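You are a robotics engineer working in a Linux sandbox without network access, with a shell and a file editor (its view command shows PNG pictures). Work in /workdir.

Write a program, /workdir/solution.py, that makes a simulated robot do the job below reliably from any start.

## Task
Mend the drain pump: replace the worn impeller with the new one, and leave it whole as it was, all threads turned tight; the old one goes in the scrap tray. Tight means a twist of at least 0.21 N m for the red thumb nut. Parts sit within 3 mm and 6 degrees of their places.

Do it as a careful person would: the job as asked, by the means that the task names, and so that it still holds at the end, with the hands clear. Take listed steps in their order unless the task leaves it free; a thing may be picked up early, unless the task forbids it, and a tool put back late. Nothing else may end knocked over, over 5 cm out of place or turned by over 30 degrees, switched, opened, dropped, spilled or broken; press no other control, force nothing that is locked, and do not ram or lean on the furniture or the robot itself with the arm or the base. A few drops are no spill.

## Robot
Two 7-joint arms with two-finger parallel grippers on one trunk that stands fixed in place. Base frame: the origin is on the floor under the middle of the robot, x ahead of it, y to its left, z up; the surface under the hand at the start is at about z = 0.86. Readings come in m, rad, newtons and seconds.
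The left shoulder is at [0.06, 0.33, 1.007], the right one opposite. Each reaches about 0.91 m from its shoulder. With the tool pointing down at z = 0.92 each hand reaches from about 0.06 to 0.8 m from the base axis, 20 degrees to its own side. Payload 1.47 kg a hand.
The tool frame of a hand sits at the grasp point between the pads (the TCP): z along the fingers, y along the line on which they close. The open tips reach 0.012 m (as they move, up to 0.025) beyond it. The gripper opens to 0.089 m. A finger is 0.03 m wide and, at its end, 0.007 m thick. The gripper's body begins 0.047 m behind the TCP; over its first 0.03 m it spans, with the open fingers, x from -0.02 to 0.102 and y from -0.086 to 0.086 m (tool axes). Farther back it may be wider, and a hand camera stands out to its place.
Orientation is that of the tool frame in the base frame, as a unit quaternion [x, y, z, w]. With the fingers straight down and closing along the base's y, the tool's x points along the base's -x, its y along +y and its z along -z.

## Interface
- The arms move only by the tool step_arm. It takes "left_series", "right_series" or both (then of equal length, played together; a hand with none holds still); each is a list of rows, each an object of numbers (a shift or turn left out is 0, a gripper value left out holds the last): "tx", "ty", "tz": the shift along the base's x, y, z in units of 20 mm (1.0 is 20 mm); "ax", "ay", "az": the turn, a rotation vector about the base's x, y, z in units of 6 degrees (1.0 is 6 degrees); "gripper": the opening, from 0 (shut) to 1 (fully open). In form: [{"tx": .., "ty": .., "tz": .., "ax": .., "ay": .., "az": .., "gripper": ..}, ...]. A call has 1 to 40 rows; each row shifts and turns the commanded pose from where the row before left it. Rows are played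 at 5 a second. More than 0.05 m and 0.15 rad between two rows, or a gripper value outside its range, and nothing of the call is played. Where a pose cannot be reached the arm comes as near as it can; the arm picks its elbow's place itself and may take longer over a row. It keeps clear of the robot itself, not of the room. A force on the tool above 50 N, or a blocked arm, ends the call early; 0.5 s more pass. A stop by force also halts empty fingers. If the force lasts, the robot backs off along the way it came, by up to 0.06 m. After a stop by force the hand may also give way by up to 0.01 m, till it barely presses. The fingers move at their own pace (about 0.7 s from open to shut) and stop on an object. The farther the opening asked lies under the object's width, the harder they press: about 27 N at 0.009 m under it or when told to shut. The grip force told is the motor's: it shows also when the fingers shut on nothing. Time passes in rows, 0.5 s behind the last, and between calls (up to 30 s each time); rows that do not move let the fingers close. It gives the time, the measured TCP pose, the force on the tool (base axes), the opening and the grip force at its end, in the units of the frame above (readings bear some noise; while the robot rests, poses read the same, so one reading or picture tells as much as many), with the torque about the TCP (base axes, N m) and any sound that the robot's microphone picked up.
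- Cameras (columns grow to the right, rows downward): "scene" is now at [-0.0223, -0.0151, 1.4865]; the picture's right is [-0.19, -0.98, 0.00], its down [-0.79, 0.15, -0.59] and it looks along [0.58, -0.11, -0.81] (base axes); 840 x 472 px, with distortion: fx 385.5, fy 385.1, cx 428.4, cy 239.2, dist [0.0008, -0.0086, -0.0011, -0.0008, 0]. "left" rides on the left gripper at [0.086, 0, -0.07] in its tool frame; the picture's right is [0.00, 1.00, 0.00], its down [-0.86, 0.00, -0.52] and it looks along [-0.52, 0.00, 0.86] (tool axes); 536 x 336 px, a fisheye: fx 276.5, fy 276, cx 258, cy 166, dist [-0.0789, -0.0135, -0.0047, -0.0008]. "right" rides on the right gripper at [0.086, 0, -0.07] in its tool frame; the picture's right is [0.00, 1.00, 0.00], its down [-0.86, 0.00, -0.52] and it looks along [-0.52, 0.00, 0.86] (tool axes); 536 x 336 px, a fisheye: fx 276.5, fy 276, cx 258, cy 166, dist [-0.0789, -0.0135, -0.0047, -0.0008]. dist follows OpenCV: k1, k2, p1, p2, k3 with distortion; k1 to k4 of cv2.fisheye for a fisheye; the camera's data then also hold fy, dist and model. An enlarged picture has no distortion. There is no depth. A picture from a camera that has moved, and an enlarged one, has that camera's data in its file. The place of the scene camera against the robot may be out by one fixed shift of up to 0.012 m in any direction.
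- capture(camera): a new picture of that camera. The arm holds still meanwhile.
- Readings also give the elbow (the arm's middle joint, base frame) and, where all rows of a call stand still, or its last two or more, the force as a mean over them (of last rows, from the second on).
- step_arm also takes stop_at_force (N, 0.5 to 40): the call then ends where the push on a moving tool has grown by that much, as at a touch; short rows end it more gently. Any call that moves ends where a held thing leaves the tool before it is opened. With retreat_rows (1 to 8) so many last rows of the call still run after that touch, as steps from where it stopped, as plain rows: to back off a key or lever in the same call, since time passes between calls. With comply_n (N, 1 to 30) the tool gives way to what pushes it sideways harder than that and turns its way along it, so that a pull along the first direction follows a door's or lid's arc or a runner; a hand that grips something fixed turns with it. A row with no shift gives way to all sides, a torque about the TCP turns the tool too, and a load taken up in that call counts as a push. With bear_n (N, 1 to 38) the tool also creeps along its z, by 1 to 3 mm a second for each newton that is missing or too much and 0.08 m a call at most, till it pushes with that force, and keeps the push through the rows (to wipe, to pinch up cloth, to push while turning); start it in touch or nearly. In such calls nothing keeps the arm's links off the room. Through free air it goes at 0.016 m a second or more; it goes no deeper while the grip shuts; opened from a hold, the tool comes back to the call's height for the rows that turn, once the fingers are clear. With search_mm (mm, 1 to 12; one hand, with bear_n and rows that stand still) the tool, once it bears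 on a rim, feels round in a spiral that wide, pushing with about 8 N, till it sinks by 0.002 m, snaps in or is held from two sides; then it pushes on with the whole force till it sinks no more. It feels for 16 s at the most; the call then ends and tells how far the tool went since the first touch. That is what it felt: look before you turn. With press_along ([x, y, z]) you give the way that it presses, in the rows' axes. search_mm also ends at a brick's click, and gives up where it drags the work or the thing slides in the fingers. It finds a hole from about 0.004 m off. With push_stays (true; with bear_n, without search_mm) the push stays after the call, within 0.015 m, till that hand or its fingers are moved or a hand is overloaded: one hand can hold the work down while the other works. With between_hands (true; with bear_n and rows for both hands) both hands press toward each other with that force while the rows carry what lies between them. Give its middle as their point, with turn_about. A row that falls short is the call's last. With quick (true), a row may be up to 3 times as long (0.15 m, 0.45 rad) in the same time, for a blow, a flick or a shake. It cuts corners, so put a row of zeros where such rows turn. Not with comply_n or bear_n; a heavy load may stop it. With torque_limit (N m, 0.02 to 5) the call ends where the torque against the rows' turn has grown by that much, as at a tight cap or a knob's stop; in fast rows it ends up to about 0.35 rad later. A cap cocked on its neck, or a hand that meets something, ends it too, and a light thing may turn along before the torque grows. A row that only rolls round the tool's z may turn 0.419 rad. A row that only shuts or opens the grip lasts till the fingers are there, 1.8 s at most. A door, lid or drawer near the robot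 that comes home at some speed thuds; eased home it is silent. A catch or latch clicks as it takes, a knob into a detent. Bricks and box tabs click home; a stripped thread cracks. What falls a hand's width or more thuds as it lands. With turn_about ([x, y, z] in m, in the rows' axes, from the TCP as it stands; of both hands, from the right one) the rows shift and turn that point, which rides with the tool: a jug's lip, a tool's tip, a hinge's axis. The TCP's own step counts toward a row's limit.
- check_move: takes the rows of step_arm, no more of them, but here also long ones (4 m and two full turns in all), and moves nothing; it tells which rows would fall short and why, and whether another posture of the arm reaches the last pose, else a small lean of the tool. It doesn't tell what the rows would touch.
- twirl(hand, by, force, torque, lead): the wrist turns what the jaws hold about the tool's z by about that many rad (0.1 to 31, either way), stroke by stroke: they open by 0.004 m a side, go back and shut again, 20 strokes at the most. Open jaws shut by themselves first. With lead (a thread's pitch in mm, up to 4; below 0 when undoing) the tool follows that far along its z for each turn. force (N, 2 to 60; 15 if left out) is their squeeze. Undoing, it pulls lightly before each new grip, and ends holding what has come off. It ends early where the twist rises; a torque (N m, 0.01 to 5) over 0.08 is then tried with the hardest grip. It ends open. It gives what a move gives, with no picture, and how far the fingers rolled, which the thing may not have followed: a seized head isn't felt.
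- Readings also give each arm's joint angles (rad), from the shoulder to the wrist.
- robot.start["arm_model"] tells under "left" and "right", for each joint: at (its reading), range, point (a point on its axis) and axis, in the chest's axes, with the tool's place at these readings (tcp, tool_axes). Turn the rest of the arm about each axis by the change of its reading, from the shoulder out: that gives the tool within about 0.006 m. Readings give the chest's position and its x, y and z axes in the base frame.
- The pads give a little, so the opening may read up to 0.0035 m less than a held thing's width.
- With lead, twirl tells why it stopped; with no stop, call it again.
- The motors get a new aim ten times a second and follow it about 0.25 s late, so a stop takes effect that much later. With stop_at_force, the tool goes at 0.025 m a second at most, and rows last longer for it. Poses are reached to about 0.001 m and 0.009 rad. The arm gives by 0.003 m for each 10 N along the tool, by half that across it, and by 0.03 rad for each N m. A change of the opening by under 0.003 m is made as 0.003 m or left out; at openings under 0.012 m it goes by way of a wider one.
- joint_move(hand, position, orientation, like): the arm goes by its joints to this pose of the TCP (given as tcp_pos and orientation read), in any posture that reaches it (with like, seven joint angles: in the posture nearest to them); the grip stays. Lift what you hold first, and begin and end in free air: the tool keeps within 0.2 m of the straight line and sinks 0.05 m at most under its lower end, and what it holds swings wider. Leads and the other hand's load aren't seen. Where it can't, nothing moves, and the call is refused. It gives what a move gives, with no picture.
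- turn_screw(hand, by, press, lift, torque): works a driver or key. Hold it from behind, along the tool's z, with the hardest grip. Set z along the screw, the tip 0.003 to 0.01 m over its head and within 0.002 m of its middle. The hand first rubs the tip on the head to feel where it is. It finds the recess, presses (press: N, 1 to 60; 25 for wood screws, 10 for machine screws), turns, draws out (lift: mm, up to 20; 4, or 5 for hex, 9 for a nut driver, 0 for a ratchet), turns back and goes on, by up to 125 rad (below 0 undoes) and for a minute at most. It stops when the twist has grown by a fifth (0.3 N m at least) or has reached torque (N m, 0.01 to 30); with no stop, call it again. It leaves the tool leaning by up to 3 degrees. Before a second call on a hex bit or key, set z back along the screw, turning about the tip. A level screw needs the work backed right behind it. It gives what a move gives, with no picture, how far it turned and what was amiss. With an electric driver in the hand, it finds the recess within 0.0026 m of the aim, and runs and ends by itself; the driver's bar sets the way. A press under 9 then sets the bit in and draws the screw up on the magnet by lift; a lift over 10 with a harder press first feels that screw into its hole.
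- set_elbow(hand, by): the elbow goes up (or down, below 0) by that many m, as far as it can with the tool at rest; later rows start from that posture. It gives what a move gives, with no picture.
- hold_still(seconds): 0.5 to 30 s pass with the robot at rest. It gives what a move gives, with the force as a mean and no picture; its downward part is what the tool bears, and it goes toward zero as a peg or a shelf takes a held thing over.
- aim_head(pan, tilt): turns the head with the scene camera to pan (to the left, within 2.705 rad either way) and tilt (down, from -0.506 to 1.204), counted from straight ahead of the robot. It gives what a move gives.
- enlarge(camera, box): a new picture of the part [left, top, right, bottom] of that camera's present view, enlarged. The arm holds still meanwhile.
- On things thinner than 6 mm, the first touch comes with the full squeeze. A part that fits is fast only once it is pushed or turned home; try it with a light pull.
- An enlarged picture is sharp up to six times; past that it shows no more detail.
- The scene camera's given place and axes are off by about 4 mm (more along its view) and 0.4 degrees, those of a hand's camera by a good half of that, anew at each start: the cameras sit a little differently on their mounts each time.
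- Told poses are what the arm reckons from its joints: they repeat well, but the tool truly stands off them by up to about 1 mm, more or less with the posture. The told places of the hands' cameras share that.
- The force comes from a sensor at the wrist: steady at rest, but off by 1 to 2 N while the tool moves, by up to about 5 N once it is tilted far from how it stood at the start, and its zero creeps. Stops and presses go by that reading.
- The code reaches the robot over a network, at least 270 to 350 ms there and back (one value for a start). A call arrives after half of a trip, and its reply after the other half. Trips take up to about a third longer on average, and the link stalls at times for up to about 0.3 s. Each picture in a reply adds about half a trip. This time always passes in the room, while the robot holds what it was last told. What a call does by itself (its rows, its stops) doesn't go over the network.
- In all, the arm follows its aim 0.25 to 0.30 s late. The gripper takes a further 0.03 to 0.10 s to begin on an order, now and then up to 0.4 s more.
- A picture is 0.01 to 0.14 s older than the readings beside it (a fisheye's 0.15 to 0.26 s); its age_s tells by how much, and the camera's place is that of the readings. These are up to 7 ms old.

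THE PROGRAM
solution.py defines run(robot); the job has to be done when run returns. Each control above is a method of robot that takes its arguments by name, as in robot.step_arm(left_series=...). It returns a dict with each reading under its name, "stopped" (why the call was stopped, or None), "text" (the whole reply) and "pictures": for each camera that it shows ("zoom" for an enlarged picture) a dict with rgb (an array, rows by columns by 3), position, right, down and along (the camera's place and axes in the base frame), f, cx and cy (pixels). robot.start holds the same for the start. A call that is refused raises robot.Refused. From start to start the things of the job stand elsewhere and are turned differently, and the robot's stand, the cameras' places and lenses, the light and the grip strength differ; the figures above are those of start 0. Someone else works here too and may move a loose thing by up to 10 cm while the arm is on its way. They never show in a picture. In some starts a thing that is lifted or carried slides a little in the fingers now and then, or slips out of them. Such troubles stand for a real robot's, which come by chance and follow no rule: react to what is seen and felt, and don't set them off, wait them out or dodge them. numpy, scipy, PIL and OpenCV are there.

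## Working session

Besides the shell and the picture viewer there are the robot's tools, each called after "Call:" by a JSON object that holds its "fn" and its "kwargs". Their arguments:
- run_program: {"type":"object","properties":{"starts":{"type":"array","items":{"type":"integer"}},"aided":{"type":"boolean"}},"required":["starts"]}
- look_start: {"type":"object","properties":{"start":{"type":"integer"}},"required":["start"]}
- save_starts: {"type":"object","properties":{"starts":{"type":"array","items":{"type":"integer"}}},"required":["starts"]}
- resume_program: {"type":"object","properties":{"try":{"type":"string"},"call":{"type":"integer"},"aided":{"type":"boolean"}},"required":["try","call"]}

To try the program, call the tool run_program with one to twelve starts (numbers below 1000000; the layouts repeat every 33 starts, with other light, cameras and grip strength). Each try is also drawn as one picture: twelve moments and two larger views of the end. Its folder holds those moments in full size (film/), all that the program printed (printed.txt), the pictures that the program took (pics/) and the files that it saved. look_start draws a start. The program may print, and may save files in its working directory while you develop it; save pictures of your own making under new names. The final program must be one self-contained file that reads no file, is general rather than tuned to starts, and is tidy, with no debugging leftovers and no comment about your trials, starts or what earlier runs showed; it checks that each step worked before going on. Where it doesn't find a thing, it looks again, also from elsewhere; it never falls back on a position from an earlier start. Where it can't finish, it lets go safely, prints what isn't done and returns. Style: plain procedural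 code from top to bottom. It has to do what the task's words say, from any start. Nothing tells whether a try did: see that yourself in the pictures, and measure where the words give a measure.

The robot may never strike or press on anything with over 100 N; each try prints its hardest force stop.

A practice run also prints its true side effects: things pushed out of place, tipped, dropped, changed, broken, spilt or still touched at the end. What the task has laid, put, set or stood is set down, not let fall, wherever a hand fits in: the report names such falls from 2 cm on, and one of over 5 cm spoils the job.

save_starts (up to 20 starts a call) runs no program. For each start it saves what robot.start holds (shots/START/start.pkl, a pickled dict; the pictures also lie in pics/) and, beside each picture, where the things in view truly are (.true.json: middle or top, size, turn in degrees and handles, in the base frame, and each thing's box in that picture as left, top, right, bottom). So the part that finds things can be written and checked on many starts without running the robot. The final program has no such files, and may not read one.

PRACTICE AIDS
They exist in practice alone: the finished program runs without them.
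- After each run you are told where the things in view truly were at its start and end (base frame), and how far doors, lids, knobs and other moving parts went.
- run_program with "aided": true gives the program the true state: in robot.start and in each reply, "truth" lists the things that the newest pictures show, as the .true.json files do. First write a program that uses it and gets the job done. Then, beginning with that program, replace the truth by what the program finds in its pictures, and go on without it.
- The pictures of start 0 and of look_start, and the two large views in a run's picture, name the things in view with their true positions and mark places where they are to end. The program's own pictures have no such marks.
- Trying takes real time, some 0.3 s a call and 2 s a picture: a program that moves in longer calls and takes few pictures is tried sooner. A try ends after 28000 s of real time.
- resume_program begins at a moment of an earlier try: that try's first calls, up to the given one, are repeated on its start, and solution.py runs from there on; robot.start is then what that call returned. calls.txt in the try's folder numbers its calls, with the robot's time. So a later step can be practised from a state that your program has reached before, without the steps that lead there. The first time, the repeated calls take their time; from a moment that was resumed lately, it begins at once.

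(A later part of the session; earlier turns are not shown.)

Call:
{"fn": "run_program", "kwargs": {"starts": [34,35,46,50,52,57,56,48,65,49,45,1], "aided": true}}

```text
start 34: the program ran to its end; ended at 1047 s after 223 calls; force stops 0; side effects: none; picture: runs/026_start34/film.png
truly, at the start (base frame, m): drain pump motor middle [0.385, -0.021, 0.934], turned -97.0 degrees; new impeller middle [0.401, 0.239, 0.877], turned 100.0 degrees; pump cover middle [0.374, -0.02, 0.976], turned -97.0 degrees; red thumb nut middle [0.392, 0.031, 0.995], turned -97.0 degrees; red thumb nut middle [0.378, -0.074, 0.995], turned -97.0 degrees; drain scrap top [0.535, 0.21, 0.864], turned 90.0 degrees; spares dish middle [0.401, 0.239, 0.866], turned 100.0 degrees; scrap tray middle [0.535, 0.21, 0.866], turned 90.0 degrees; pump leaflet middle [0.439, -0.392, 0.993], turned -89.0 degrees; button back middle [0.626, -0.006, 0.862], turned 90.0 degrees; button back middle [0.618, 0.084, 0.862], turned 90.0 degrees; button back middle [0.629, 0.129, 0.862], turned 90.0 degrees; silver bangle middle [0.65, 0.24, 0.864], turned 90.0 degrees; red thread spool middle [0.68, -0.23, 0.885], turned 90.0 degrees; empty bobbin middle [0.69, -0.1, 0.866], turned 90.0 degrees; button back middle [0.647, 0.051, 0.862], turned 90.0 degrees
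truly, at the end (base frame, m): drain pump motor middle [0.385, -0.021, 0.934], turned -97.0 degrees; new impeller middle [0.401, 0.239, 0.877], turned 100.0 degrees; lint strainer middle [0.385, -0.021, 0.953], turned -97.0 degrees; pump cover middle [0.374, -0.02, 1.004], turned -101.0 degrees; red thumb nut middle [0.469, 0.085, 0.868], turned -20.0 degrees; red thumb nut middle [0.58, -0.059, 0.868], turned -68.0 degrees; worn impeller middle [0.385, -0.021, 0.943], turned -97.0 degrees; drain scrap top [0.535, 0.21, 0.864], turned 90.0 degrees; pump leaflet middle [0.439, -0.392, 0.993], turned -89.0 degrees
truly, parts that move: button press ram slides from 0 (shut) to 92 (open) mm: -0 at the start, -0 to -0 on the way, -0 at the end
take off the cover: the cover slipped out of the fingers
With the cover in it, the pump is not to be found
take off the cover: the cover is not to be found
With the cover in it, the pump is not to be found
take off the cover: the cover is not to be found
With the cover in it, the pump is not to be found
take off the cover: the cover is not to be found
With the cover in it, the pump is not to be found
take off the cover: the cover is not to be found
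Not done: take off the cover; take off the strainer; put the worn impeller in the tray; fit the new impeller; put back the strainer; put back the cover; screw on the first nut; screw on the second nut; tighten the nuts

start 35: the program ran to its end; ended at 1076 s after 452 calls; force stops 0; side effects: none; picture: runs/026_start35/film.png
truly, at the start (base frame, m): drain pump motor middle [0.546, -0.078, 0.934], turned -64.0 degrees; new impeller middle [0.448, 0.188, 0.877], turned 112.0 degrees; pump cover middle [0.536, -0.083, 0.976], turned -64.0 degrees; red thumb nut middle [0.522, -0.031, 0.995], turned -64.0 degrees; red thumb nut middle [0.57, -0.126, 0.995], turned -64.0 degrees; drain scrap top [0.585, 0.16, 0.864], turned 90.0 degrees; spares dish middle [0.448, 0.188, 0.866], turned 112.0 degrees; scrap tray middle [0.585, 0.16, 0.866], turned 90.0 degrees
truly, at the end (base frame, m): drain pump motor middle [0.546, -0.078, 0.934], turned -64.0 degrees; new impeller middle [0.546, -0.078, 0.943], turned 115.0 degrees; lint strainer middle [0.547, -0.078, 0.953], turned -64.0 degrees; pump cover middle [0.536, -0.083, 0.976], turned -64.0 degrees; red thumb nut middle [0.523, -0.031, 0.995], turned -13.0 degrees; red thumb nut middle [0.569, -0.126, 0.995], turned -2.0 degrees; worn impeller middle [0.586, 0.161, 0.877], turned 167.0 degrees; drain scrap top [0.585, 0.16, 0.864], turned 90.0 degrees; pump leaflet middle [0.515, -0.49, 0.993], turned -89.0 degrees
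truly, parts that move: button press ram slides from 0 (shut) to 92 (open) mm: -0 at the start, -0 to -0 on the way, -0 at the end
The nuts bear 0.30 and 0.26 N m.

start 46: the program ran to its end; ended at 313 s after 105 calls; force stops 0; side effects: drain nut0 is still touched; picture: runs/026_start46/film.png
truly, at the start (base frame, m): drain pump motor middle [0.459, -0.028, 0.934], turned -77.0 degrees; new impeller middle [0.355, 0.154, 0.877], turned 95.0 degrees; pump cover middle [0.448, -0.03, 0.976], turned -77.0 degrees; red thumb nut middle [0.447, 0.024, 0.995], turned -77.0 degrees; red thumb nut middle [0.471, -0.08, 0.995], turned -77.0 degrees; drain scrap top [0.485, 0.21, 0.864], turned 90.0 degrees; pump leaflet middle [0.408, -0.39, 0.993], turned -95.0 degrees; spares dish middle [0.355, 0.154, 0.866], turned 95.0 degrees; red thread spool middle [0.63, -0.23, 0.885], turned 90.0 degrees; button back middle [0.576, -0.006, 0.862], turned 90.0 degrees; scrap tray middle [0.485, 0.21, 0.866], turned 90.0 degrees; empty bobbin middle [0.64, -0.135, 0.866], turned 90.0 degrees; empty bobbin middle [0.64, -0.17, 0.866], turned 90.0 degrees; empty bobbin middle [0.64, -0.1, 0.866], turned 90.0 degrees; red thread spool middle [0.645, -0.275, 0.885], turned 90.0 degrees; button back middle [0.597, 0.051, 0.862], turned 90.0 degrees
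truly, at the end (base frame, m): drain pump motor middle [0.459, -0.028, 0.934], turned -77.0 degrees; new impeller middle [0.355, 0.154, 0.877], turned 95.0 degrees; pump cover middle [0.448, -0.031, 0.976], turned -77.0 degrees; red thumb nut middle [0.532, -0.14, 1.07], turned 0.0 degrees; red thumb nut middle [0.471, -0.08, 0.995], turned -77.0 degrees; drain scrap top [0.485, 0.21, 0.864], turned 90.0 degrees; red thread spool middle [0.63, -0.23, 0.885], turned 90.0 degrees; empty bobbin middle [0.64, -0.135, 0.866], turned 90.0 degrees; empty bobbin middle [0.64, -0.17, 0.866], turned 90.0 degrees; empty bobbin middle [0.64, -0.1, 0.866], turned 90.0 degrees; button back middle [0.576, -0.006, 0.862], turned 90.0 degrees; red thread spool middle [0.645, -0.275, 0.885], turned 90.0 degrees; cloth button shell middle [0.631, 0.017, 0.862], turned 90.0 degrees; button press ram middle [0.78, 0.03, 1.123], slid to -0.0 (shut 0.0, open 0.092); button back middle [0.597, 0.051, 0.862], turned 90.0 degrees; bobbin winder power switch middle [0.77, -0.16, 0.885], turned to -0.0 degrees (shut 0.0, open 50.0)
truly, parts that move: button press ram slides from 0 (shut) to 92 (open) mm: -0 at the start, -0 to -0 on the way, -0 at the end; bobbin winder power switch turns from 0 (shut) to 50 (open) degrees: -0 at the start, -0 to -0 on the way, -0 at the end
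take off the first nut: something lies under the first nut
take off the first nut: something lies under the first nut
take off the first nut: something lies under the first nut
take off the first nut: something lies under the first nut
take off the first nut: something lies under the first nut
Not done: take off the first nut; take off the second nut; take off the cover; take off the strainer; put the worn impeller in the tray; fit the new impeller; put back the strainer; put back the cover; screw on the first nut; screw on the second nut; tighten the nuts
clear the hands: something lies under the first nut
clear the hands: something lies under the first nut
clear the hands: something lies under the first nut
clear the hands: something lies under the first nut
clear the hands: something lies under the first nut

start 50: the program ran to its end; ended at 1155 s after 498 calls; force stops 0; side effects: none; picture: runs/026_start50/film.png
truly, at the start (base frame, m): drain pump motor middle [0.478, 0.03, 0.934], turned -77.0 degrees; new impeller middle [0.381, 0.233, 0.877], turned 85.0 degrees; pump cover middle [0.467, 0.028, 0.976], turned -77.0 degrees; red thumb nut middle [0.466, 0.082, 0.995], turned -77.0 degrees; red thumb nut middle [0.489, -0.021, 0.995], turned -77.0 degrees; drain scrap top [0.535, 0.21, 0.864], turned 90.0 degrees; spares dish middle [0.381, 0.233, 0.866], turned 85.0 degrees; button back middle [0.626, -0.006, 0.862], turned 90.0 degrees; pump leaflet middle [0.439, -0.476, 0.993], turned -85.0 degrees; red thread spool middle [0.68, -0.23, 0.885], turned 90.0 degrees; scrap tray middle [0.535, 0.21, 0.866], turned 90.0 degrees; empty bobbin middle [0.69, -0.135, 0.866], turned 90.0 degrees; empty bobbin middle [0.69,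 -0.1, 0.866], turned 90.0 degrees; empty bobbin middle [0.69, -0.17, 0.866], turned 90.0 degrees
truly, at the end (base frame, m): drain pump motor middle [0.477, 0.03, 0.934], turned -77.0 degrees; new impeller middle [0.477, 0.031, 0.943], turned -18.0 degrees; lint strainer middle [0.478, 0.031, 0.953], turned -78.0 degrees; pump cover middle [0.467, 0.028, 0.976], turned -78.0 degrees; red thumb nut middle [0.466, 0.082, 0.995], turned -23.0 degrees; red thumb nut middle [0.489, -0.022, 0.995], turned -22.0 degrees; worn impeller middle [0.535, 0.21, 0.877], turned 171.0 degrees; drain scrap top [0.535, 0.21, 0.864], turned 90.0 degrees; pump leaflet middle [0.439, -0.476, 0.993], turned -85.0 degrees
truly, parts that move: bobbin winder power switch turns from 0 (shut) to 50 (open) degrees: -0 at the start, -0 to -0 on the way, -0 at the end; button press ram slides from 0 (shut) to 92 (open) mm: -0 at the start, -0 to -0 on the way, -0 at the end
fit the new impeller: the new impeller does not go into its place
The nuts bear 0.26 and 0.23 N m.

start 52: the program ran to its end; ended at 755 s after 324 calls; force stops 0; side effects: drain nut0 on the floor; picture: runs/026_start52/film.png
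truly, at the start (base frame, m): drain pump motor middle [0.548, -0.065, 0.934], turned -84.0 degrees; new impeller middle [0.556, 0.281, 0.877], turned 99.0 degrees; pump cover middle [0.537, -0.066, 0.976], turned -84.0 degrees; red thumb nut middle [0.542, -0.012, 0.995], turned -84.0 degrees; red thumb nut middle [0.554, -0.118, 0.995], turned -84.0 degrees; drain scrap top [0.586, 0.12, 0.864], turned 82.0 degrees; pump leaflet middle [0.501, -0.406, 0.993], turned -89.0 degrees
truly, at the end (base frame, m): drain pump motor middle [0.548, -0.065, 0.934], turned -84.0 degrees; new impeller middle [0.549, -0.065, 0.943], turned 158.0 degrees; lint strainer middle [0.549, -0.065, 0.953], turned -83.0 degrees; pump cover middle [0.537, -0.067, 0.977], turned -83.0 degrees; red thumb nut middle [-0.08, -1.595, 0.014], turned -102.0 degrees; red thumb nut middle [0.396, 0.123, 0.868], turned 172.0 degrees; worn impeller middle [0.585, 0.119, 0.877], turned 149.0 degrees; drain scrap top [0.586, 0.12, 0.864], turned 82.0 degrees; pump leaflet middle [0.517, -0.462, 0.993], turned -95.0 degrees
truly, parts that move: thread drawer slides from 0 (shut) to 504 (open) mm: 0 at the start, 0 to 0 on the way, 0 at the end
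screw on the first nut: the first nut is not to be found
screw on the first nut: there is no room for the gripper
screw on the first nut: there is no room for the gripper
screw on the first nut: there is no room for the gripper
screw on the first nut: there is no room for the gripper
Not done: screw on the first nut; screw on the second nut; tighten the nuts

start 57: the program ran to its end; ended at 1133 s after 532 calls; force stops 0; side effects: none; picture: runs/026_start57/film.png
truly, at the start (base frame, m): drain pump motor middle [0.459, -0.057, 0.934], turned -124.0 degrees; new impeller middle [0.399, 0.25, 0.877], turned 87.0 degrees; pump cover middle [0.45, -0.05, 0.976], turned -124.0 degrees; red thumb nut middle [0.489, -0.013, 0.995], turned -124.0 degrees; red thumb nut middle [0.429, -0.1, 0.995], turned -124.0 degrees; drain scrap top [0.535, 0.21, 0.864], turned 90.0 degrees; spares dish middle [0.399, 0.25, 0.866], turned 87.0 degrees; scrap tray middle [0.535, 0.21, 0.866], turned 90.0 degrees; pump leaflet middle [0.439, -0.4, 0.993], turned -83.0 degrees; button back middle [0.629, 0.129, 0.862], turned 90.0 degrees; button back middle [0.618, 0.084, 0.862], turned 90.0 degrees; silver bangle middle [0.65, 0.24, 0.864], turned 90.0 degrees; button back middle [0.647, 0.051, 0.862], turned 90.0 degrees
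truly, at the end (base frame, m): drain pump motor middle [0.459, -0.057, 0.934], turned -124.0 degrees; new impeller middle [0.372, 0.141, 0.873], turned 170.0 degrees; lint strainer middle [0.372, 0.029, 0.883], turned -6.0 degrees; pump cover middle [0.604, -0.195, 0.898], turned -47.0 degrees; red thumb nut middle [0.412, 0.084, 0.868], turned -11.0 degrees; red thumb nut middle [0.435, 0.132, 0.868], turned -136.0 degrees; worn impeller middle [0.536, 0.211, 0.877], turned 173.0 degrees; drain scrap top [0.535, 0.21, 0.864], turned 90.0 degrees; pump leaflet middle [0.439, -0.4, 0.993], turned -83.0 degrees
truly, parts that move: bobbin winder power switch turns from 0 (shut) to 50 (open) degrees: -0 at the start, -0 to -0 on the way, -0 at the end; button press ram slides from 0 (shut) to 92 (open) mm: -0 at the start, -0 to -0 on the way, -0 at the end
fit the new impeller: the new impeller does not go into its place
fit the new impeller: the new impeller does not go into its place
fit the new impeller: the new impeller does not go into its place
fit the new impeller: the new impeller does not go into its place
fit the new impeller: the new impeller does not go into its place
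Not done: fit the new impeller; put back the strainer; put back the cover; screw on the first nut; screw on the second nut; tighten the nuts

start 56: the program ran to its end; ended at 911 s after 383 calls; force stops 0; side effects: none; picture: runs/026_start56/film.png
truly, at the start (base frame, m): drain pump motor middle [0.347, -0.166, 0.934], turned -88.0 degrees; new impeller middle [0.354, 0.11, 0.877], turned 105.0 degrees; pump cover middle [0.336, -0.167, 0.976], turned -88.0 degrees; red thumb nut middle [0.345, -0.113, 0.995], turned -88.0 degrees; red thumb nut middle [0.349, -0.219, 0.995], turned -88.0 degrees; drain scrap top [0.489, -0.056, 0.864], turned -79.0 degrees; spares dish middle [0.354, 0.11, 0.866], turned 105.0 degrees; scrap tray middle [0.489, -0.056, 0.866], turned -79.0 degrees; button back middle [0.568, -0.016, 0.862], turned 90.0 degrees; pump leaflet middle [0.391, -0.571, 0.993], turned -95.0 degrees; button back middle [0.579, 0.029, 0.862], turned 90.0 degrees; button back middle [0.576, -0.106, 0.862], turned 90.0 degrees; button back middle [0.597, -0.049, 0.862], turned 90.0 degrees
truly, at the end (base frame, m): drain pump motor middle [0.347, -0.167, 0.934], turned -88.0 degrees; new impeller middle [0.347, -0.166, 0.943], turned 93.0 degrees; pump cover middle [0.336, -0.167, 0.976], turned -88.0 degrees; red thumb nut middle [0.345, -0.114, 0.995], turned -32.0 degrees; red thumb nut middle [0.349, -0.219, 0.995], turned -30.0 degrees; worn impeller middle [0.49, -0.058, 0.877], turned -144.0 degrees; drain scrap top [0.489, -0.056, 0.864], turned -79.0 degrees; pump leaflet middle [0.391, -0.571, 0.993], turned -95.0 degrees; ironing press dial middle [0.519, 0.61, 0.893], turned to 0.0 degrees (shut 0.0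, open 150.0)
truly, parts that move: ironing press dial turns from 0 (shut) to 150 (open) degrees: 0 at the start, 0 to 0 on the way, 0 at the end; button press ram slides from 0 (shut) to 92 (open) mm: -0 at the start, -0 to -0 on the way, -0 at the end; bobbin winder power switch turns from 0 (shut) to 50 (open) degrees: -0 at the start, -0 to -0 on the way, -0 at the end
The nuts bear 0.26 and 0.31 N m.

start 48: the program ran to its end; ended at 309 s after 105 calls; force stops 0; side effects: drain nut0 is still touched; picture: runs/026_start48/film.png
truly, at the start (base frame, m): drain pump motor middle [0.545, -0.082, 0.934], turned -131.0 degrees; new impeller middle [0.453, 0.144, 0.877], turned 101.0 degrees; pump cover middle [0.537, -0.074, 0.976], turned -131.0 degrees; red thumb nut middle [0.58, -0.041, 0.995], turned -131.0 degrees; red thumb nut middle [0.51, -0.122, 0.995], turned -131.0 degrees; drain scrap top [0.585, 0.16, 0.864], turned 90.0 degrees; spares dish middle [0.453, 0.144, 0.866], turned 101.0 degrees; scrap tray middle [0.585, 0.16, 0.866], turned 90.0 degrees
truly, at the end (base frame, m): drain pump motor middle [0.545, -0.081, 0.934], turned -131.0 degrees; new impeller middle [0.453, 0.144, 0.877], turned 101.0 degrees; pump cover middle [0.537, -0.074, 0.976], turned -131.0 degrees; red thumb nut middle [0.607, -0.203, 1.075], turned -142.0 degrees; red thumb nut middle [0.51, -0.121, 0.995], turned -131.0 degrees; drain scrap top [0.585, 0.16, 0.864], turned 90.0 degrees; red thread spool middle [0.73, -0.28, 0.885], turned 90.0 degrees; empty bobbin middle [0.74, -0.22, 0.866], turned 90.0 degrees; empty bobbin middle [0.74, -0.185, 0.866], turned 90.0 degrees; empty bobbin middle [0.74, -0.15, 0.866], turned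 90.0 degrees; red thread spool middle [0.745, -0.325, 0.885], turned 90.0 degrees; button back middle [0.676, -0.056, 0.862], turned 90.0 degrees; cloth button shell middle [0.731, -0.033, 0.862], turned 90.0 degrees; button back middle [0.697, 0.001, 0.862], turned 90.0 degrees; button press ram middle [0.88, -0.02, 1.123], slid to -0.0 (shut 0.0, open 0.092); bobbin winder power switch middle [0.87, -0.21, 0.885], turned to -0.0 degrees (shut 0.0, open 50.0)
truly, parts that move: button press ram slides from 0 (shut) to 92 (open) mm: -0 at the start, -0 to -0 on the way, -0 at the end; bobbin winder power switch turns from 0 (shut) to 50 (open) degrees: -0 at the start, -0 to -0 on the way, -0 at the end
take off the first nut: something lies under the first nut
take off the first nut: something lies under the first nut
take off the first nut: something lies under the first nut
take off the first nut: something lies under the first nut
take off the first nut: something lies under the first nut
Not done: take off the first nut; take off the second nut; take off the cover; take off the strainer; put the worn impeller in the tray; fit the new impeller; put back the strainer; put back the cover; screw on the first nut; screw on the second nut; tighten the nuts
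clear the hands: something lies under the first nut
clear the hands: something lies under the first nut
clear the hands: something lies under the first nut
clear the hands: something lies under the first nut
clear the hands: something lies under the first nut

start 65: the program ran to its end; ended at 309 s after 108 calls; force stops 0; side effects: none; picture: runs/026_start65/film.png
truly, at the start (base frame, m): drain pump motor middle [0.443, -0.144, 0.934], turned -80.0 degrees; new impeller middle [0.402, 0.22, 0.877], turned 83.0 degrees; pump cover middle [0.432, -0.146, 0.976], turned -80.0 degrees; red thumb nut middle [0.434, -0.092, 0.995], turned -80.0 degrees; red thumb nut middle [0.452, -0.197, 0.995], turned -80.0 degrees; drain scrap top [0.48, 0.066, 0.864], turned 78.0 degrees; scrap tray middle [0.48, 0.066, 0.866], turned 78.0 degrees; pump leaflet middle [0.37, -0.528, 0.993], turned -91.0 degrees; spares dish middle [0.402, 0.22, 0.866], turned 83.0 degrees; button back middle [0.568, 0.034, 0.862], turned 90.0 degrees; button back middle [0.579, 0.079, 0.862], turned 90.0 degrees; button press ram middle [0.78, -0.02, 1.123], slid to -0.0 (shut 0.0, open 0.092); button back middle [0.597, 0.001, 0.862], turned 90.0 degrees; button back middle [0.576, -0.056, 0.862], turned 90.0 degrees; cloth button shell middle [0.622, 0.052, 0.862], turned 90.0 degrees; silver bangle middle [0.6, 0.19, 0.864], turned 90.0 degrees
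truly, at the end (base frame, m): drain pump motor middle [0.443, -0.144, 0.934], turned -80.0 degrees; new impeller middle [0.402, 0.22, 0.877], turned 83.0 degrees; pump cover middle [0.432, -0.146, 0.976], turned -80.0 degrees; red thumb nut middle [0.541, -0.301, 0.868], turned -11.0 degrees; red thumb nut middle [0.452, -0.197, 0.995], turned -80.0 degrees; drain scrap top [0.48, 0.066, 0.864], turned 78.0 degrees; pump leaflet middle [0.362, -0.529, 0.993], turned -86.0 degrees
truly, parts that move: button press ram slides from 0 (shut) to 92 (open) mm: -0 at the start, -0 to -0 on the way, -0 at the end; bobbin winder power switch turns from 0 (shut) to 50 (open) degrees: -0 at the start, -0 to -0 on the way, -0 at the end
take off the first nut: something lies under the first nut
take off the first nut: something lies under the first nut
take off the first nut: something lies under the first nut
take off the first nut: something lies under the first nut
take off the first nut: something lies under the first nut
Not done: take off the first nut; take off the second nut; take off the cover; take off the strainer; put the worn impeller in the tray; fit the new impeller; put back the strainer; put back the cover; screw on the first nut; screw on the second nut; tighten the nuts
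clear the hands: something lies under the first nut
clear the hands: something lies under the first nut

start 49: the program ran to its end; ended at 405 s after 147 calls; force stops 0; side effects: drain nut1 is still touched; picture: runs/026_start49/film.png
truly, at the start (base frame, m): drain pump motor middle [0.406, -0.114, 0.934], turned -39.0 degrees; new impeller middle [0.34, 0.137, 0.877], turned 95.0 degrees; pump cover middle [0.399, -0.122, 0.976], turned -39.0 degrees; red thumb nut middle [0.365, -0.08, 0.995], turned -39.0 degrees; red thumb nut middle [0.447, -0.147, 0.995], turned -39.0 degrees; drain scrap top [0.485, 0.11, 0.864], turned 90.0 degrees; spares dish middle [0.34, 0.137, 0.866], turned 95.0 degrees; scrap tray middle [0.485, 0.11, 0.866], turned 90.0 degrees; pump leaflet middle [0.404, -0.467, 0.993], turned -94.0 degrees; button back middle [0.579, 0.029, 0.862], turned 90.0 degrees; button back middle [0.568, -0.016, 0.862], turned 90.0 degrees; silver bangle middle [0.6, 0.14, 0.864], turned 90.0 degrees; button back middle [0.597, -0.049, 0.862], turned 90.0 degrees; cloth button shell middle [0.622, 0.002, 0.862], turned 90.0 degrees; button press ram middle [0.78, -0.07, 1.123], slid to -0.0 (shut 0.0, open 0.092); cloth button shell middle [0.638, 0.048, 0.862], turned 90.0 degrees
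truly, at the end (base frame, m): drain pump motor middle [0.405, -0.113, 0.934], turned -39.0 degrees; new impeller middle [0.34, 0.137, 0.877], turned 95.0 degrees; pump cover middle [0.399, -0.122, 0.976], turned -39.0 degrees; red thumb nut middle [0.309, -0.195, 0.868], turned 130.0 degrees; red thumb nut middle [0.563, -0.245, 1.066], turned -45.0 degrees; drain scrap top [0.485, 0.11, 0.864], turned 90.0 degrees; red thread spool middle [0.63, -0.33, 0.885], turned 90.0 degrees; empty bobbin middle [0.64, -0.235, 0.866], turned 90.0 degrees; empty bobbin middle [0.64, -0.27, 0.866], turned 90.0 degrees; empty bobbin middle [0.64, -0.2, 0.866], turned 90.0 degrees; red thread spool middle [0.645, -0.375, 0.885], turned 90.0 degrees; button back middle [0.576, -0.106, 0.862], turned 90.0 degrees; button press ram middle [0.78, -0.07, 1.123], slid to -0.0 (shut 0.0, open 0.092); cloth button shell middle [0.631, -0.083, 0.862], turned 90.0 degrees; bobbin winder power switch middle [0.77, -0.26, 0.885], turned to -0.0 degrees (shut 0.0, open 50.0); button back middle [0.597, -0.049, 0.862], turned 90.0 degrees
truly, parts that move: button press ram slides from 0 (shut) to 92 (open) mm: -0 at the start, -0 to -0 on the way, -0 at the end; ironing press dial turns from 0 (shut) to 150 (open) degrees: 0 at the start, 0 to 0 on the way, 0 at the end; bobbin winder power switch turns from 0 (shut) to 50 (open) degrees: -0 at the start, -0 to -0 on the way, -0 at the end
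take off the second nut: something lies under the second nut
take off the second nut: something lies under the second nut
take off the second nut: something lies under the second nut
take off the second nut: something lies under the second nut
take off the second nut: something lies under the second nut
Not done: take off the second nut; take off the cover; take off the strainer; put the worn impeller in the tray; fit the new impeller; put back the strainer; put back the cover; screw on the first nut; screw on the second nut; tighten the nuts
clear the hands: something lies under the second nut
clear the hands: something lies under the second nut
clear the hands: something lies under the second nut
clear the hands: something lies under the second nut
clear the hands: something lies under the second nut

start 45: the program ran to its end; ended at 1018 s after 460 calls; force stops 0; side effects: none; picture: runs/026_start45/film.png
truly, at the start (base frame, m): drain pump motor middle [0.523, -0.169, 0.934], turned -80.0 degrees; new impeller middle [0.394, 0.041, 0.877], turned 88.0 degrees; pump cover middle [0.512, -0.171, 0.976], turned -80.0 degrees; red thumb nut middle [0.514, -0.117, 0.995], turned -80.0 degrees; red thumb nut middle [0.532, -0.221, 0.995], turned -80.0 degrees; drain scrap top [0.535, 0.06, 0.864], turned 90.0 degrees; spares dish middle [0.394, 0.041, 0.866], turned 88.0 degrees; scrap tray middle [0.535, 0.06, 0.866], turned 90.0 degrees; button back middle [0.618, -0.066, 0.862], turned 90.0 degrees; button back middle [0.629, -0.021, 0.862], turned 90.0 degrees; silver bangle middle [0.65, 0.09, 0.864], turned 90.0 degrees; button back middle [0.647, -0.099, 0.862], turned 90.0 degrees
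truly, at the end (base frame, m): drain pump motor middle [0.523, -0.169, 0.934], turned -80.0 degrees; new impeller middle [0.413, -0.068, 0.873], turned 83.0 degrees; lint strainer middle [0.549, -0.309, 0.883], turned 147.0 degrees; pump cover middle [0.376, -0.223, 0.898], turned -20.0 degrees; red thumb nut middle [0.628, -0.333, 0.868], turned -27.0 degrees; red thumb nut middle [0.46, -0.309, 0.868], turned 101.0 degrees; worn impeller middle [0.537, 0.061, 0.877], turned 155.0 degrees; drain scrap top [0.535, 0.06, 0.864], turned 90.0 degrees; pump leaflet middle [0.432, -0.598, 0.993], turned -85.0 degrees
truly, parts that move: button press ram slides from 0 (shut) to 92 (open) mm: -0 at the start, -0 to -0 on the way, -0 at the end; bobbin winder power switch turns from 0 (shut) to 50 (open) degrees: -0 at the start, -0 to -0 on the way, -0 at the end
fit the new impeller: the new impeller does not go into its place
fit the new impeller: the new impeller does not go into its place
fit the new impeller: the new impeller does not go into its place
fit the new impeller: the new impeller does not go into its place
fit the new impeller: the new impeller does not go into its place
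Not done: fit the new impeller; put back the strainer; put back the cover; screw on the first nut; screw on the second nut; tighten the nuts

start 1: the program ran to its end; ended at 1096 s after 483 calls; force stops 0; side effects: none; picture: runs/026_start1/film.png
truly, at the start (base frame, m): drain pump motor middle [0.385, -0.021, 0.934], turned -98.0 degrees; new impeller middle [0.402, 0.239, 0.877], turned 100.0 degrees; pump cover middle [0.374, -0.02, 0.976], turned -98.0 degrees; red thumb nut middle [0.392, 0.031, 0.995], turned -98.0 degrees; red thumb nut middle [0.378, -0.074, 0.995], turned -98.0 degrees; drain scrap top [0.535, 0.21, 0.864], turned 90.0 degrees; pump leaflet middle [0.439, -0.392, 0.993], turned -89.0 degrees; spares dish middle [0.402, 0.239, 0.866], turned 100.0 degrees; scrap tray middle [0.535, 0.21, 0.866], turned 90.0 degrees
truly, at the end (base frame, m): drain pump motor middle [0.384, -0.021, 0.934], turned -98.0 degrees; new impeller middle [0.384, -0.021, 0.943], turned 145.0 degrees; lint strainer middle [0.385, -0.02, 0.953], turned -98.0 degrees; pump cover middle [0.373, -0.019, 0.976], turned -98.0 degrees; red thumb nut middle [0.391, 0.031, 0.995], turned -51.0 degrees; red thumb nut middle [0.377, -0.074, 0.995], turned -56.0 degrees; worn impeller middle [0.535, 0.211, 0.877], turned 177.0 degrees; drain scrap top [0.535, 0.21, 0.864], turned 90.0 degrees; pump leaflet middle [0.439, -0.392, 0.993], turned -89.0 degrees
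truly, parts that move: bobbin winder power switch turns from 0 (shut) to 50 (open) degrees: -0 at the start, -0 to -0 on the way, -0 at the end; button press ram slides from 0 (shut) to 92 (open) mm: -0 at the start, -0 to -0 on the way, -0 at the end
put the worn impeller in the tray: the worn impeller does not come out
The nuts bear 0.24 and 0.23 N m.
```

```bash
cd /workdir && ls dev runs | head -80 && python dev/sm.py 026 && wc -l dev/p*.py
```

```text
dev:
base.py
build.py
cal0.py
debug.py
dims.py
e1.py
e2.py
h1.py
m2.py
m3.py
m4.py
m5.py
m6.py
maps.py
meas.py
p1_geo.py
p2_models.py
p3_fit.py
p4_search.py
p5_motion.py
p6_space.py
p7_look.py
p8_job.py
plan.py
rec.py
sm.py
vt.py

runs:
003_start4
004_start4
005_start4
006_start4
007_start4
008_start4
009_start4
010_start4
011_start4
012_start4
013_start4
014_start4
015_start4
016_start4
017_start0
017_start1
017_start19
017_start2
017_start23
017_start25
017_start26
017_start30
018_start1
018_start4
019_start0
019_start1
019_start19
019_start2
019_start23
019_start25
019_start30
019_start4
020_start1
021_start0
021_start25
021_start30
021_start4
022_start4
023_start4
024_start4
025_start4
026_start1
026_start34
026_start35
026_start45
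026_start46
026_start48
026_start49
026_start50
026_start52
026_start1 |0 |1 m0.009 |2 m0.009 |3 m0.009 |4 m0.009 |5 
   !put the worn impeller in the tray the worn impeller does not come out @draw_out:1119
 h1.6 m0.013 SLID<31> |6 m0.013 SLID<37> L14.3 L12.6 L11.9 r-0.9 |7 L6.6 r4.8 SLID<54> L6.6 r6.5 hold<56>0.51 SLID<57> L-0.4 r-0.6 h-1.2 |8 L27.3 L28.0 L-0.4 r-0.5 |9 L6.1 |10 L20.4 L6.5 h3.9 |11 w0.32 w0.27 w0.23 w0.24 |end 1095.6 wall=1884
026_start34 |0 |1 m0.009 |2 m0.013 |3 
   !take off the cover the cover slipped out of the fingers @check_hold:555
 glance<18>0.44 scan<19>0.38 scan<20>0.36 scan<21>0.34 scan<22>0.5 scan<23>0.49 scan<24>0.5 scan<25>0.31 scan<26>0.28 scan<27>0.32 scan<28>0.33 scan<29>0.26 scan<30>0.45 
   !take off the cover the cover is not to be found @hunt:883
 glance<31>0.46 scan<32>0.36 scan<33>0.39 scan<34>0.35 scan<35>0.43 scan<36>0.47 scan<37>0.52 scan<38>0.29 scan<39>0.24 scan<40>0.32 scan<41>0.34 scan<42>0.26 scan<43>0.51 
   !take off the cover the cover is not to be found @hunt:883
 glance<44>0.47 scan<45>0.38 scan<46>0.31 scan<47>0.32 scan<48>0.49 scan<49>0.45 scan<50>0.5 scan<51>0.28 scan<52>0.32 scan<53>0.32 scan<54>0.34 scan<55>0.31 scan<56>0.48 
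   !take off the cover the cover is not to be found @hunt:883
 glance<57>0.48 scan<58>0.38 scan<59>0.4 scan<60>0.36 scan<61>0.46 scan<62>0.42 scan<63>0.5 scan<64>0.24 scan<65>0.31 scan<66>0.3 scan<67>0.22 scan<68>0.3 scan<69>0.53 
   !take off the cover the cover is not to be found @hunt:883
 |end 1046.2 wall=1681
026_start35 |0 |1 |2 |3 |4 |5 |6 glance<35>0.19 L13.0 L13.0 L13.5 L13.8 L10.5 r-0.7 |7 L0.2 r0.2 h-1.1 |8 L0.5 r0.4 |9 L20.6 L21.0 L7.2 |10 L21.7 L7.1 |11 w0.26 w0.36 w0.26 w0.30 |end 1075.5 wall=1820
026_start45 |0 |1 |2 |3 |4 |5 |6 L13.0 L13.3 L13.7 L14.7 L13.0 L13.4 L15.7 
   !fit the new impeller the new impeller does not go into its place @lower_into_pump:1168
 L16.0 L13.6 L13.1 L16.0 L13.6 L16.2 L16.3 
   !fit the new impeller the new impeller does not go into its place @lower_into_pump:1168
 L12.8 L13.0 L13.5 L15.8 L13.0 L13.3 L15.1 
   !fit the new impeller the new impeller does not go into its place @lower_into_pump:1168
 L13.1 L13.7 L12.9 L16.0 L15.8 L14.6 L15.8 
   !fit the new impeller the new impeller does not go into its place @lower_into_pump:1168
 L12.6 L13.1 L12.9 L15.8 L12.1 L15.2 L15.7 
   !fit the new impeller the new impeller does not go into its place @lower_into_pump:1168
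 |end 1018.1 wall=1600
026_start46 |0 |1 m0.006 
   !take off the first nut something lies under the first nut @set_down:1085
 m0.006 
   !take off the first nut something lies under the first nut @set_down:1085
 m0.006 
   !take off the first nut something lies under the first nut @set_down:1085
 m0.006 
   !take off the first nut something lies under the first nut @set_down:1085
 m0.006 
   !take off the first nut something lies under the first nut @set_down:1085
 m0.006 
   !clear the hands something lies under the first nut @set_down:1085
 m0.006 
   !clear the hands something lies under the first nut @set_down:1085
 m0.006 
   !clear the hands something lies under the first nut @set_down:1085
 m0.006 
   !clear the hands something lies under the first nut @set_down:1085
 m0.006 
   !clear the hands something lies under the first nut @set_down:1085
 |end 312.4 wall=596
026_start48 |0 |1 
   !take off the first nut something lies under the first nut @set_down:1085
 
   !take off the first nut something lies under the first nut @set_down:1085
 
   !take off the first nut something lies under the first nut @set_down:1085
 
   !take off the first nut something lies under the first nut @set_down:1085
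 
   !take off the first nut something lies under the first nut @set_down:1085
 
   !clear the hands something lies under the first nut @set_down:1085
 SLID<19> 
   !clear the hands something lies under the first nut @set_down:1085
 
   !clear the hands something lies under the first nut @set_down:1085
 
   !clear the hands something lies under the first nut @set_down:1085
 
   !clear the hands something lies under the first nut @set_down:1085
 |end 308.5 wall=548
026_start49 |0 |1 h-1.1 m0.006 |2 m0.006 
   !take off the second nut something lies under the second nut @set_down:1085
 m0.006 
   !take off the second nut something lies under the second nut @set_down:1085
 m0.006 
   !take off the second nut something lies under the second nut @set_down:1085
 m0.006 
   !take off the second nut something lies under the second nut @set_down:1085
 m0.006 
   !take off the second nut something lies under the second nut @set_down:1085
 m0.006 
   !clear the hands something lies under the second nut @set_down:1085
 m0.006 
   !clear the hands something lies under the second nut @set_down:1085
 m0.006 
   !clear the hands something lies under the second nut @set_down:1085
 m0.006 
   !clear the hands something lies under the second nut @set_down:1085
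 m0.006 hold<24>0.61 SLID<25> 
   !clear the hands something lies under the second nut @set_down:1085
 |end 404.4 wall=735
026_start50 |0 |1 |2 |3 |4 |5 SLID<29> |6 SLID<35> L14.9 L13.1 L15.8 L15.7 L12.3 L14.8 L14.5 
   !fit the new impeller the new impeller does not go into its place @lower_into_pump:1168
 L11.8 r4.0 L14.5 L15.6 L14.4 L10.9 r-0.5 |7 L-0.0 r-0.1 |8 L0.1 r-0.0 |9 L6.2 |10 L20.3 L6.3 |11 w0.26 w0.30 w0.19 w0.23 w0.26 |end 1155.1 wall=1980
026_start52 |0 |1 |2 |3 hold<18>0.44 SLID<19> |4 |5 SLID<30> |6 SLID<36> L15.6 L15.0 L15.8 L15.3 L0.4 r-0.6 |7 L-0.2 r-0.3 |8 L2.0 r0.7 |9 glance<63>0.0 scan<64>0.0 scan<65>0.0 scan<66>0.0 scan<67>0.31 scan<68>0.0 scan<69>0.51 
   !screw on the first nut the first nut is not to be found @hunt:883
 glance<70>0.0 scan<71>0.0 scan<72>0.0 scan<73>0.0 scan<74>0.3 scan<75>0.0 scan<76>0.59 
   !screw on the first nut there is no room for the gripper @choose_yaw:698
 
   !screw on the first nut there is no room for the gripper @choose_yaw:698
 
   !screw on the first nut there is no room for the gripper @choose_yaw:698
 
   !screw on the first nut there is no room for the gripper @choose_yaw:698
 |end 755.2 wall=1127
026_start56 |0 |1 |2 |3 |4 |5 |6 L15.1 L0.5 r0.2 |7 L0.1 r0.0 |8 L0.2 r0.1 |9 L6.7 |10 L21.2 L21.2 L6.8 h2.3 |11 w0.31 w0.27 w0.31 w0.26 |end 911.1 wall=1590
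026_start57 |0 |1 m0.009 |2 m0.009 |3 m0.009 |4 |5 |6 glance<35>0.36 L15.9 L16.1 L15.3 L16.0 L15.1 L15.8 L15.3 
   !fit the new impeller the new impeller does not go into its place @lower_into_pump:1168
 L15.6 L15.3 L15.0 L15.9 L12.4 L15.7 L15.6 
   !fit the new impeller the new impeller does not go into its place @lower_into_pump:1168
 L15.8 L15.3 L14.5 L15.0 L13.4 L15.0 L16.5 
   !fit the new impeller the new impeller does not go into its place @lower_into_pump:1168
 L16.3 L16.3 L14.9 L16.3 L15.0 L16.2 L16.3 
   !fit the new impeller the new impeller does not go into its place @lower_into_pump:1168
 L15.5 L18.5 L16.2 L16.6 L15.4 L15.9 L15.8 
   !fit the new impeller the new impeller does not go into its place @lower_into_pump:1168
 |end 1132.7 wall=1916
026_start65 |0 |1 
   !take off the first nut something lies under the first nut @set_down:1085
 
   !take off the first nut something lies under the first nut @set_down:1085
 
   !take off the first nut something lies under the first nut @set_down:1085
 
   !take off the first nut something lies under the first nut @set_down:1085
 
   !take off the first nut something lies under the first nut @set_down:1085
 
   !clear the hands something lies under the first nut @set_down:1085
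 
   !clear the hands something lies under the first nut @set_down:1085
 |end 308.8 wall=539
  103 dev/p1_geo.py
  100 dev/p2_models.py
  141 dev/p3_fit.py
   98 dev/p4_search.py
  175 dev/p5_motion.py
  152 dev/p6_space.py
  237 dev/p7_look.py
  443 dev/p8_job.py
   27 dev/plan.py
 1476 total
```

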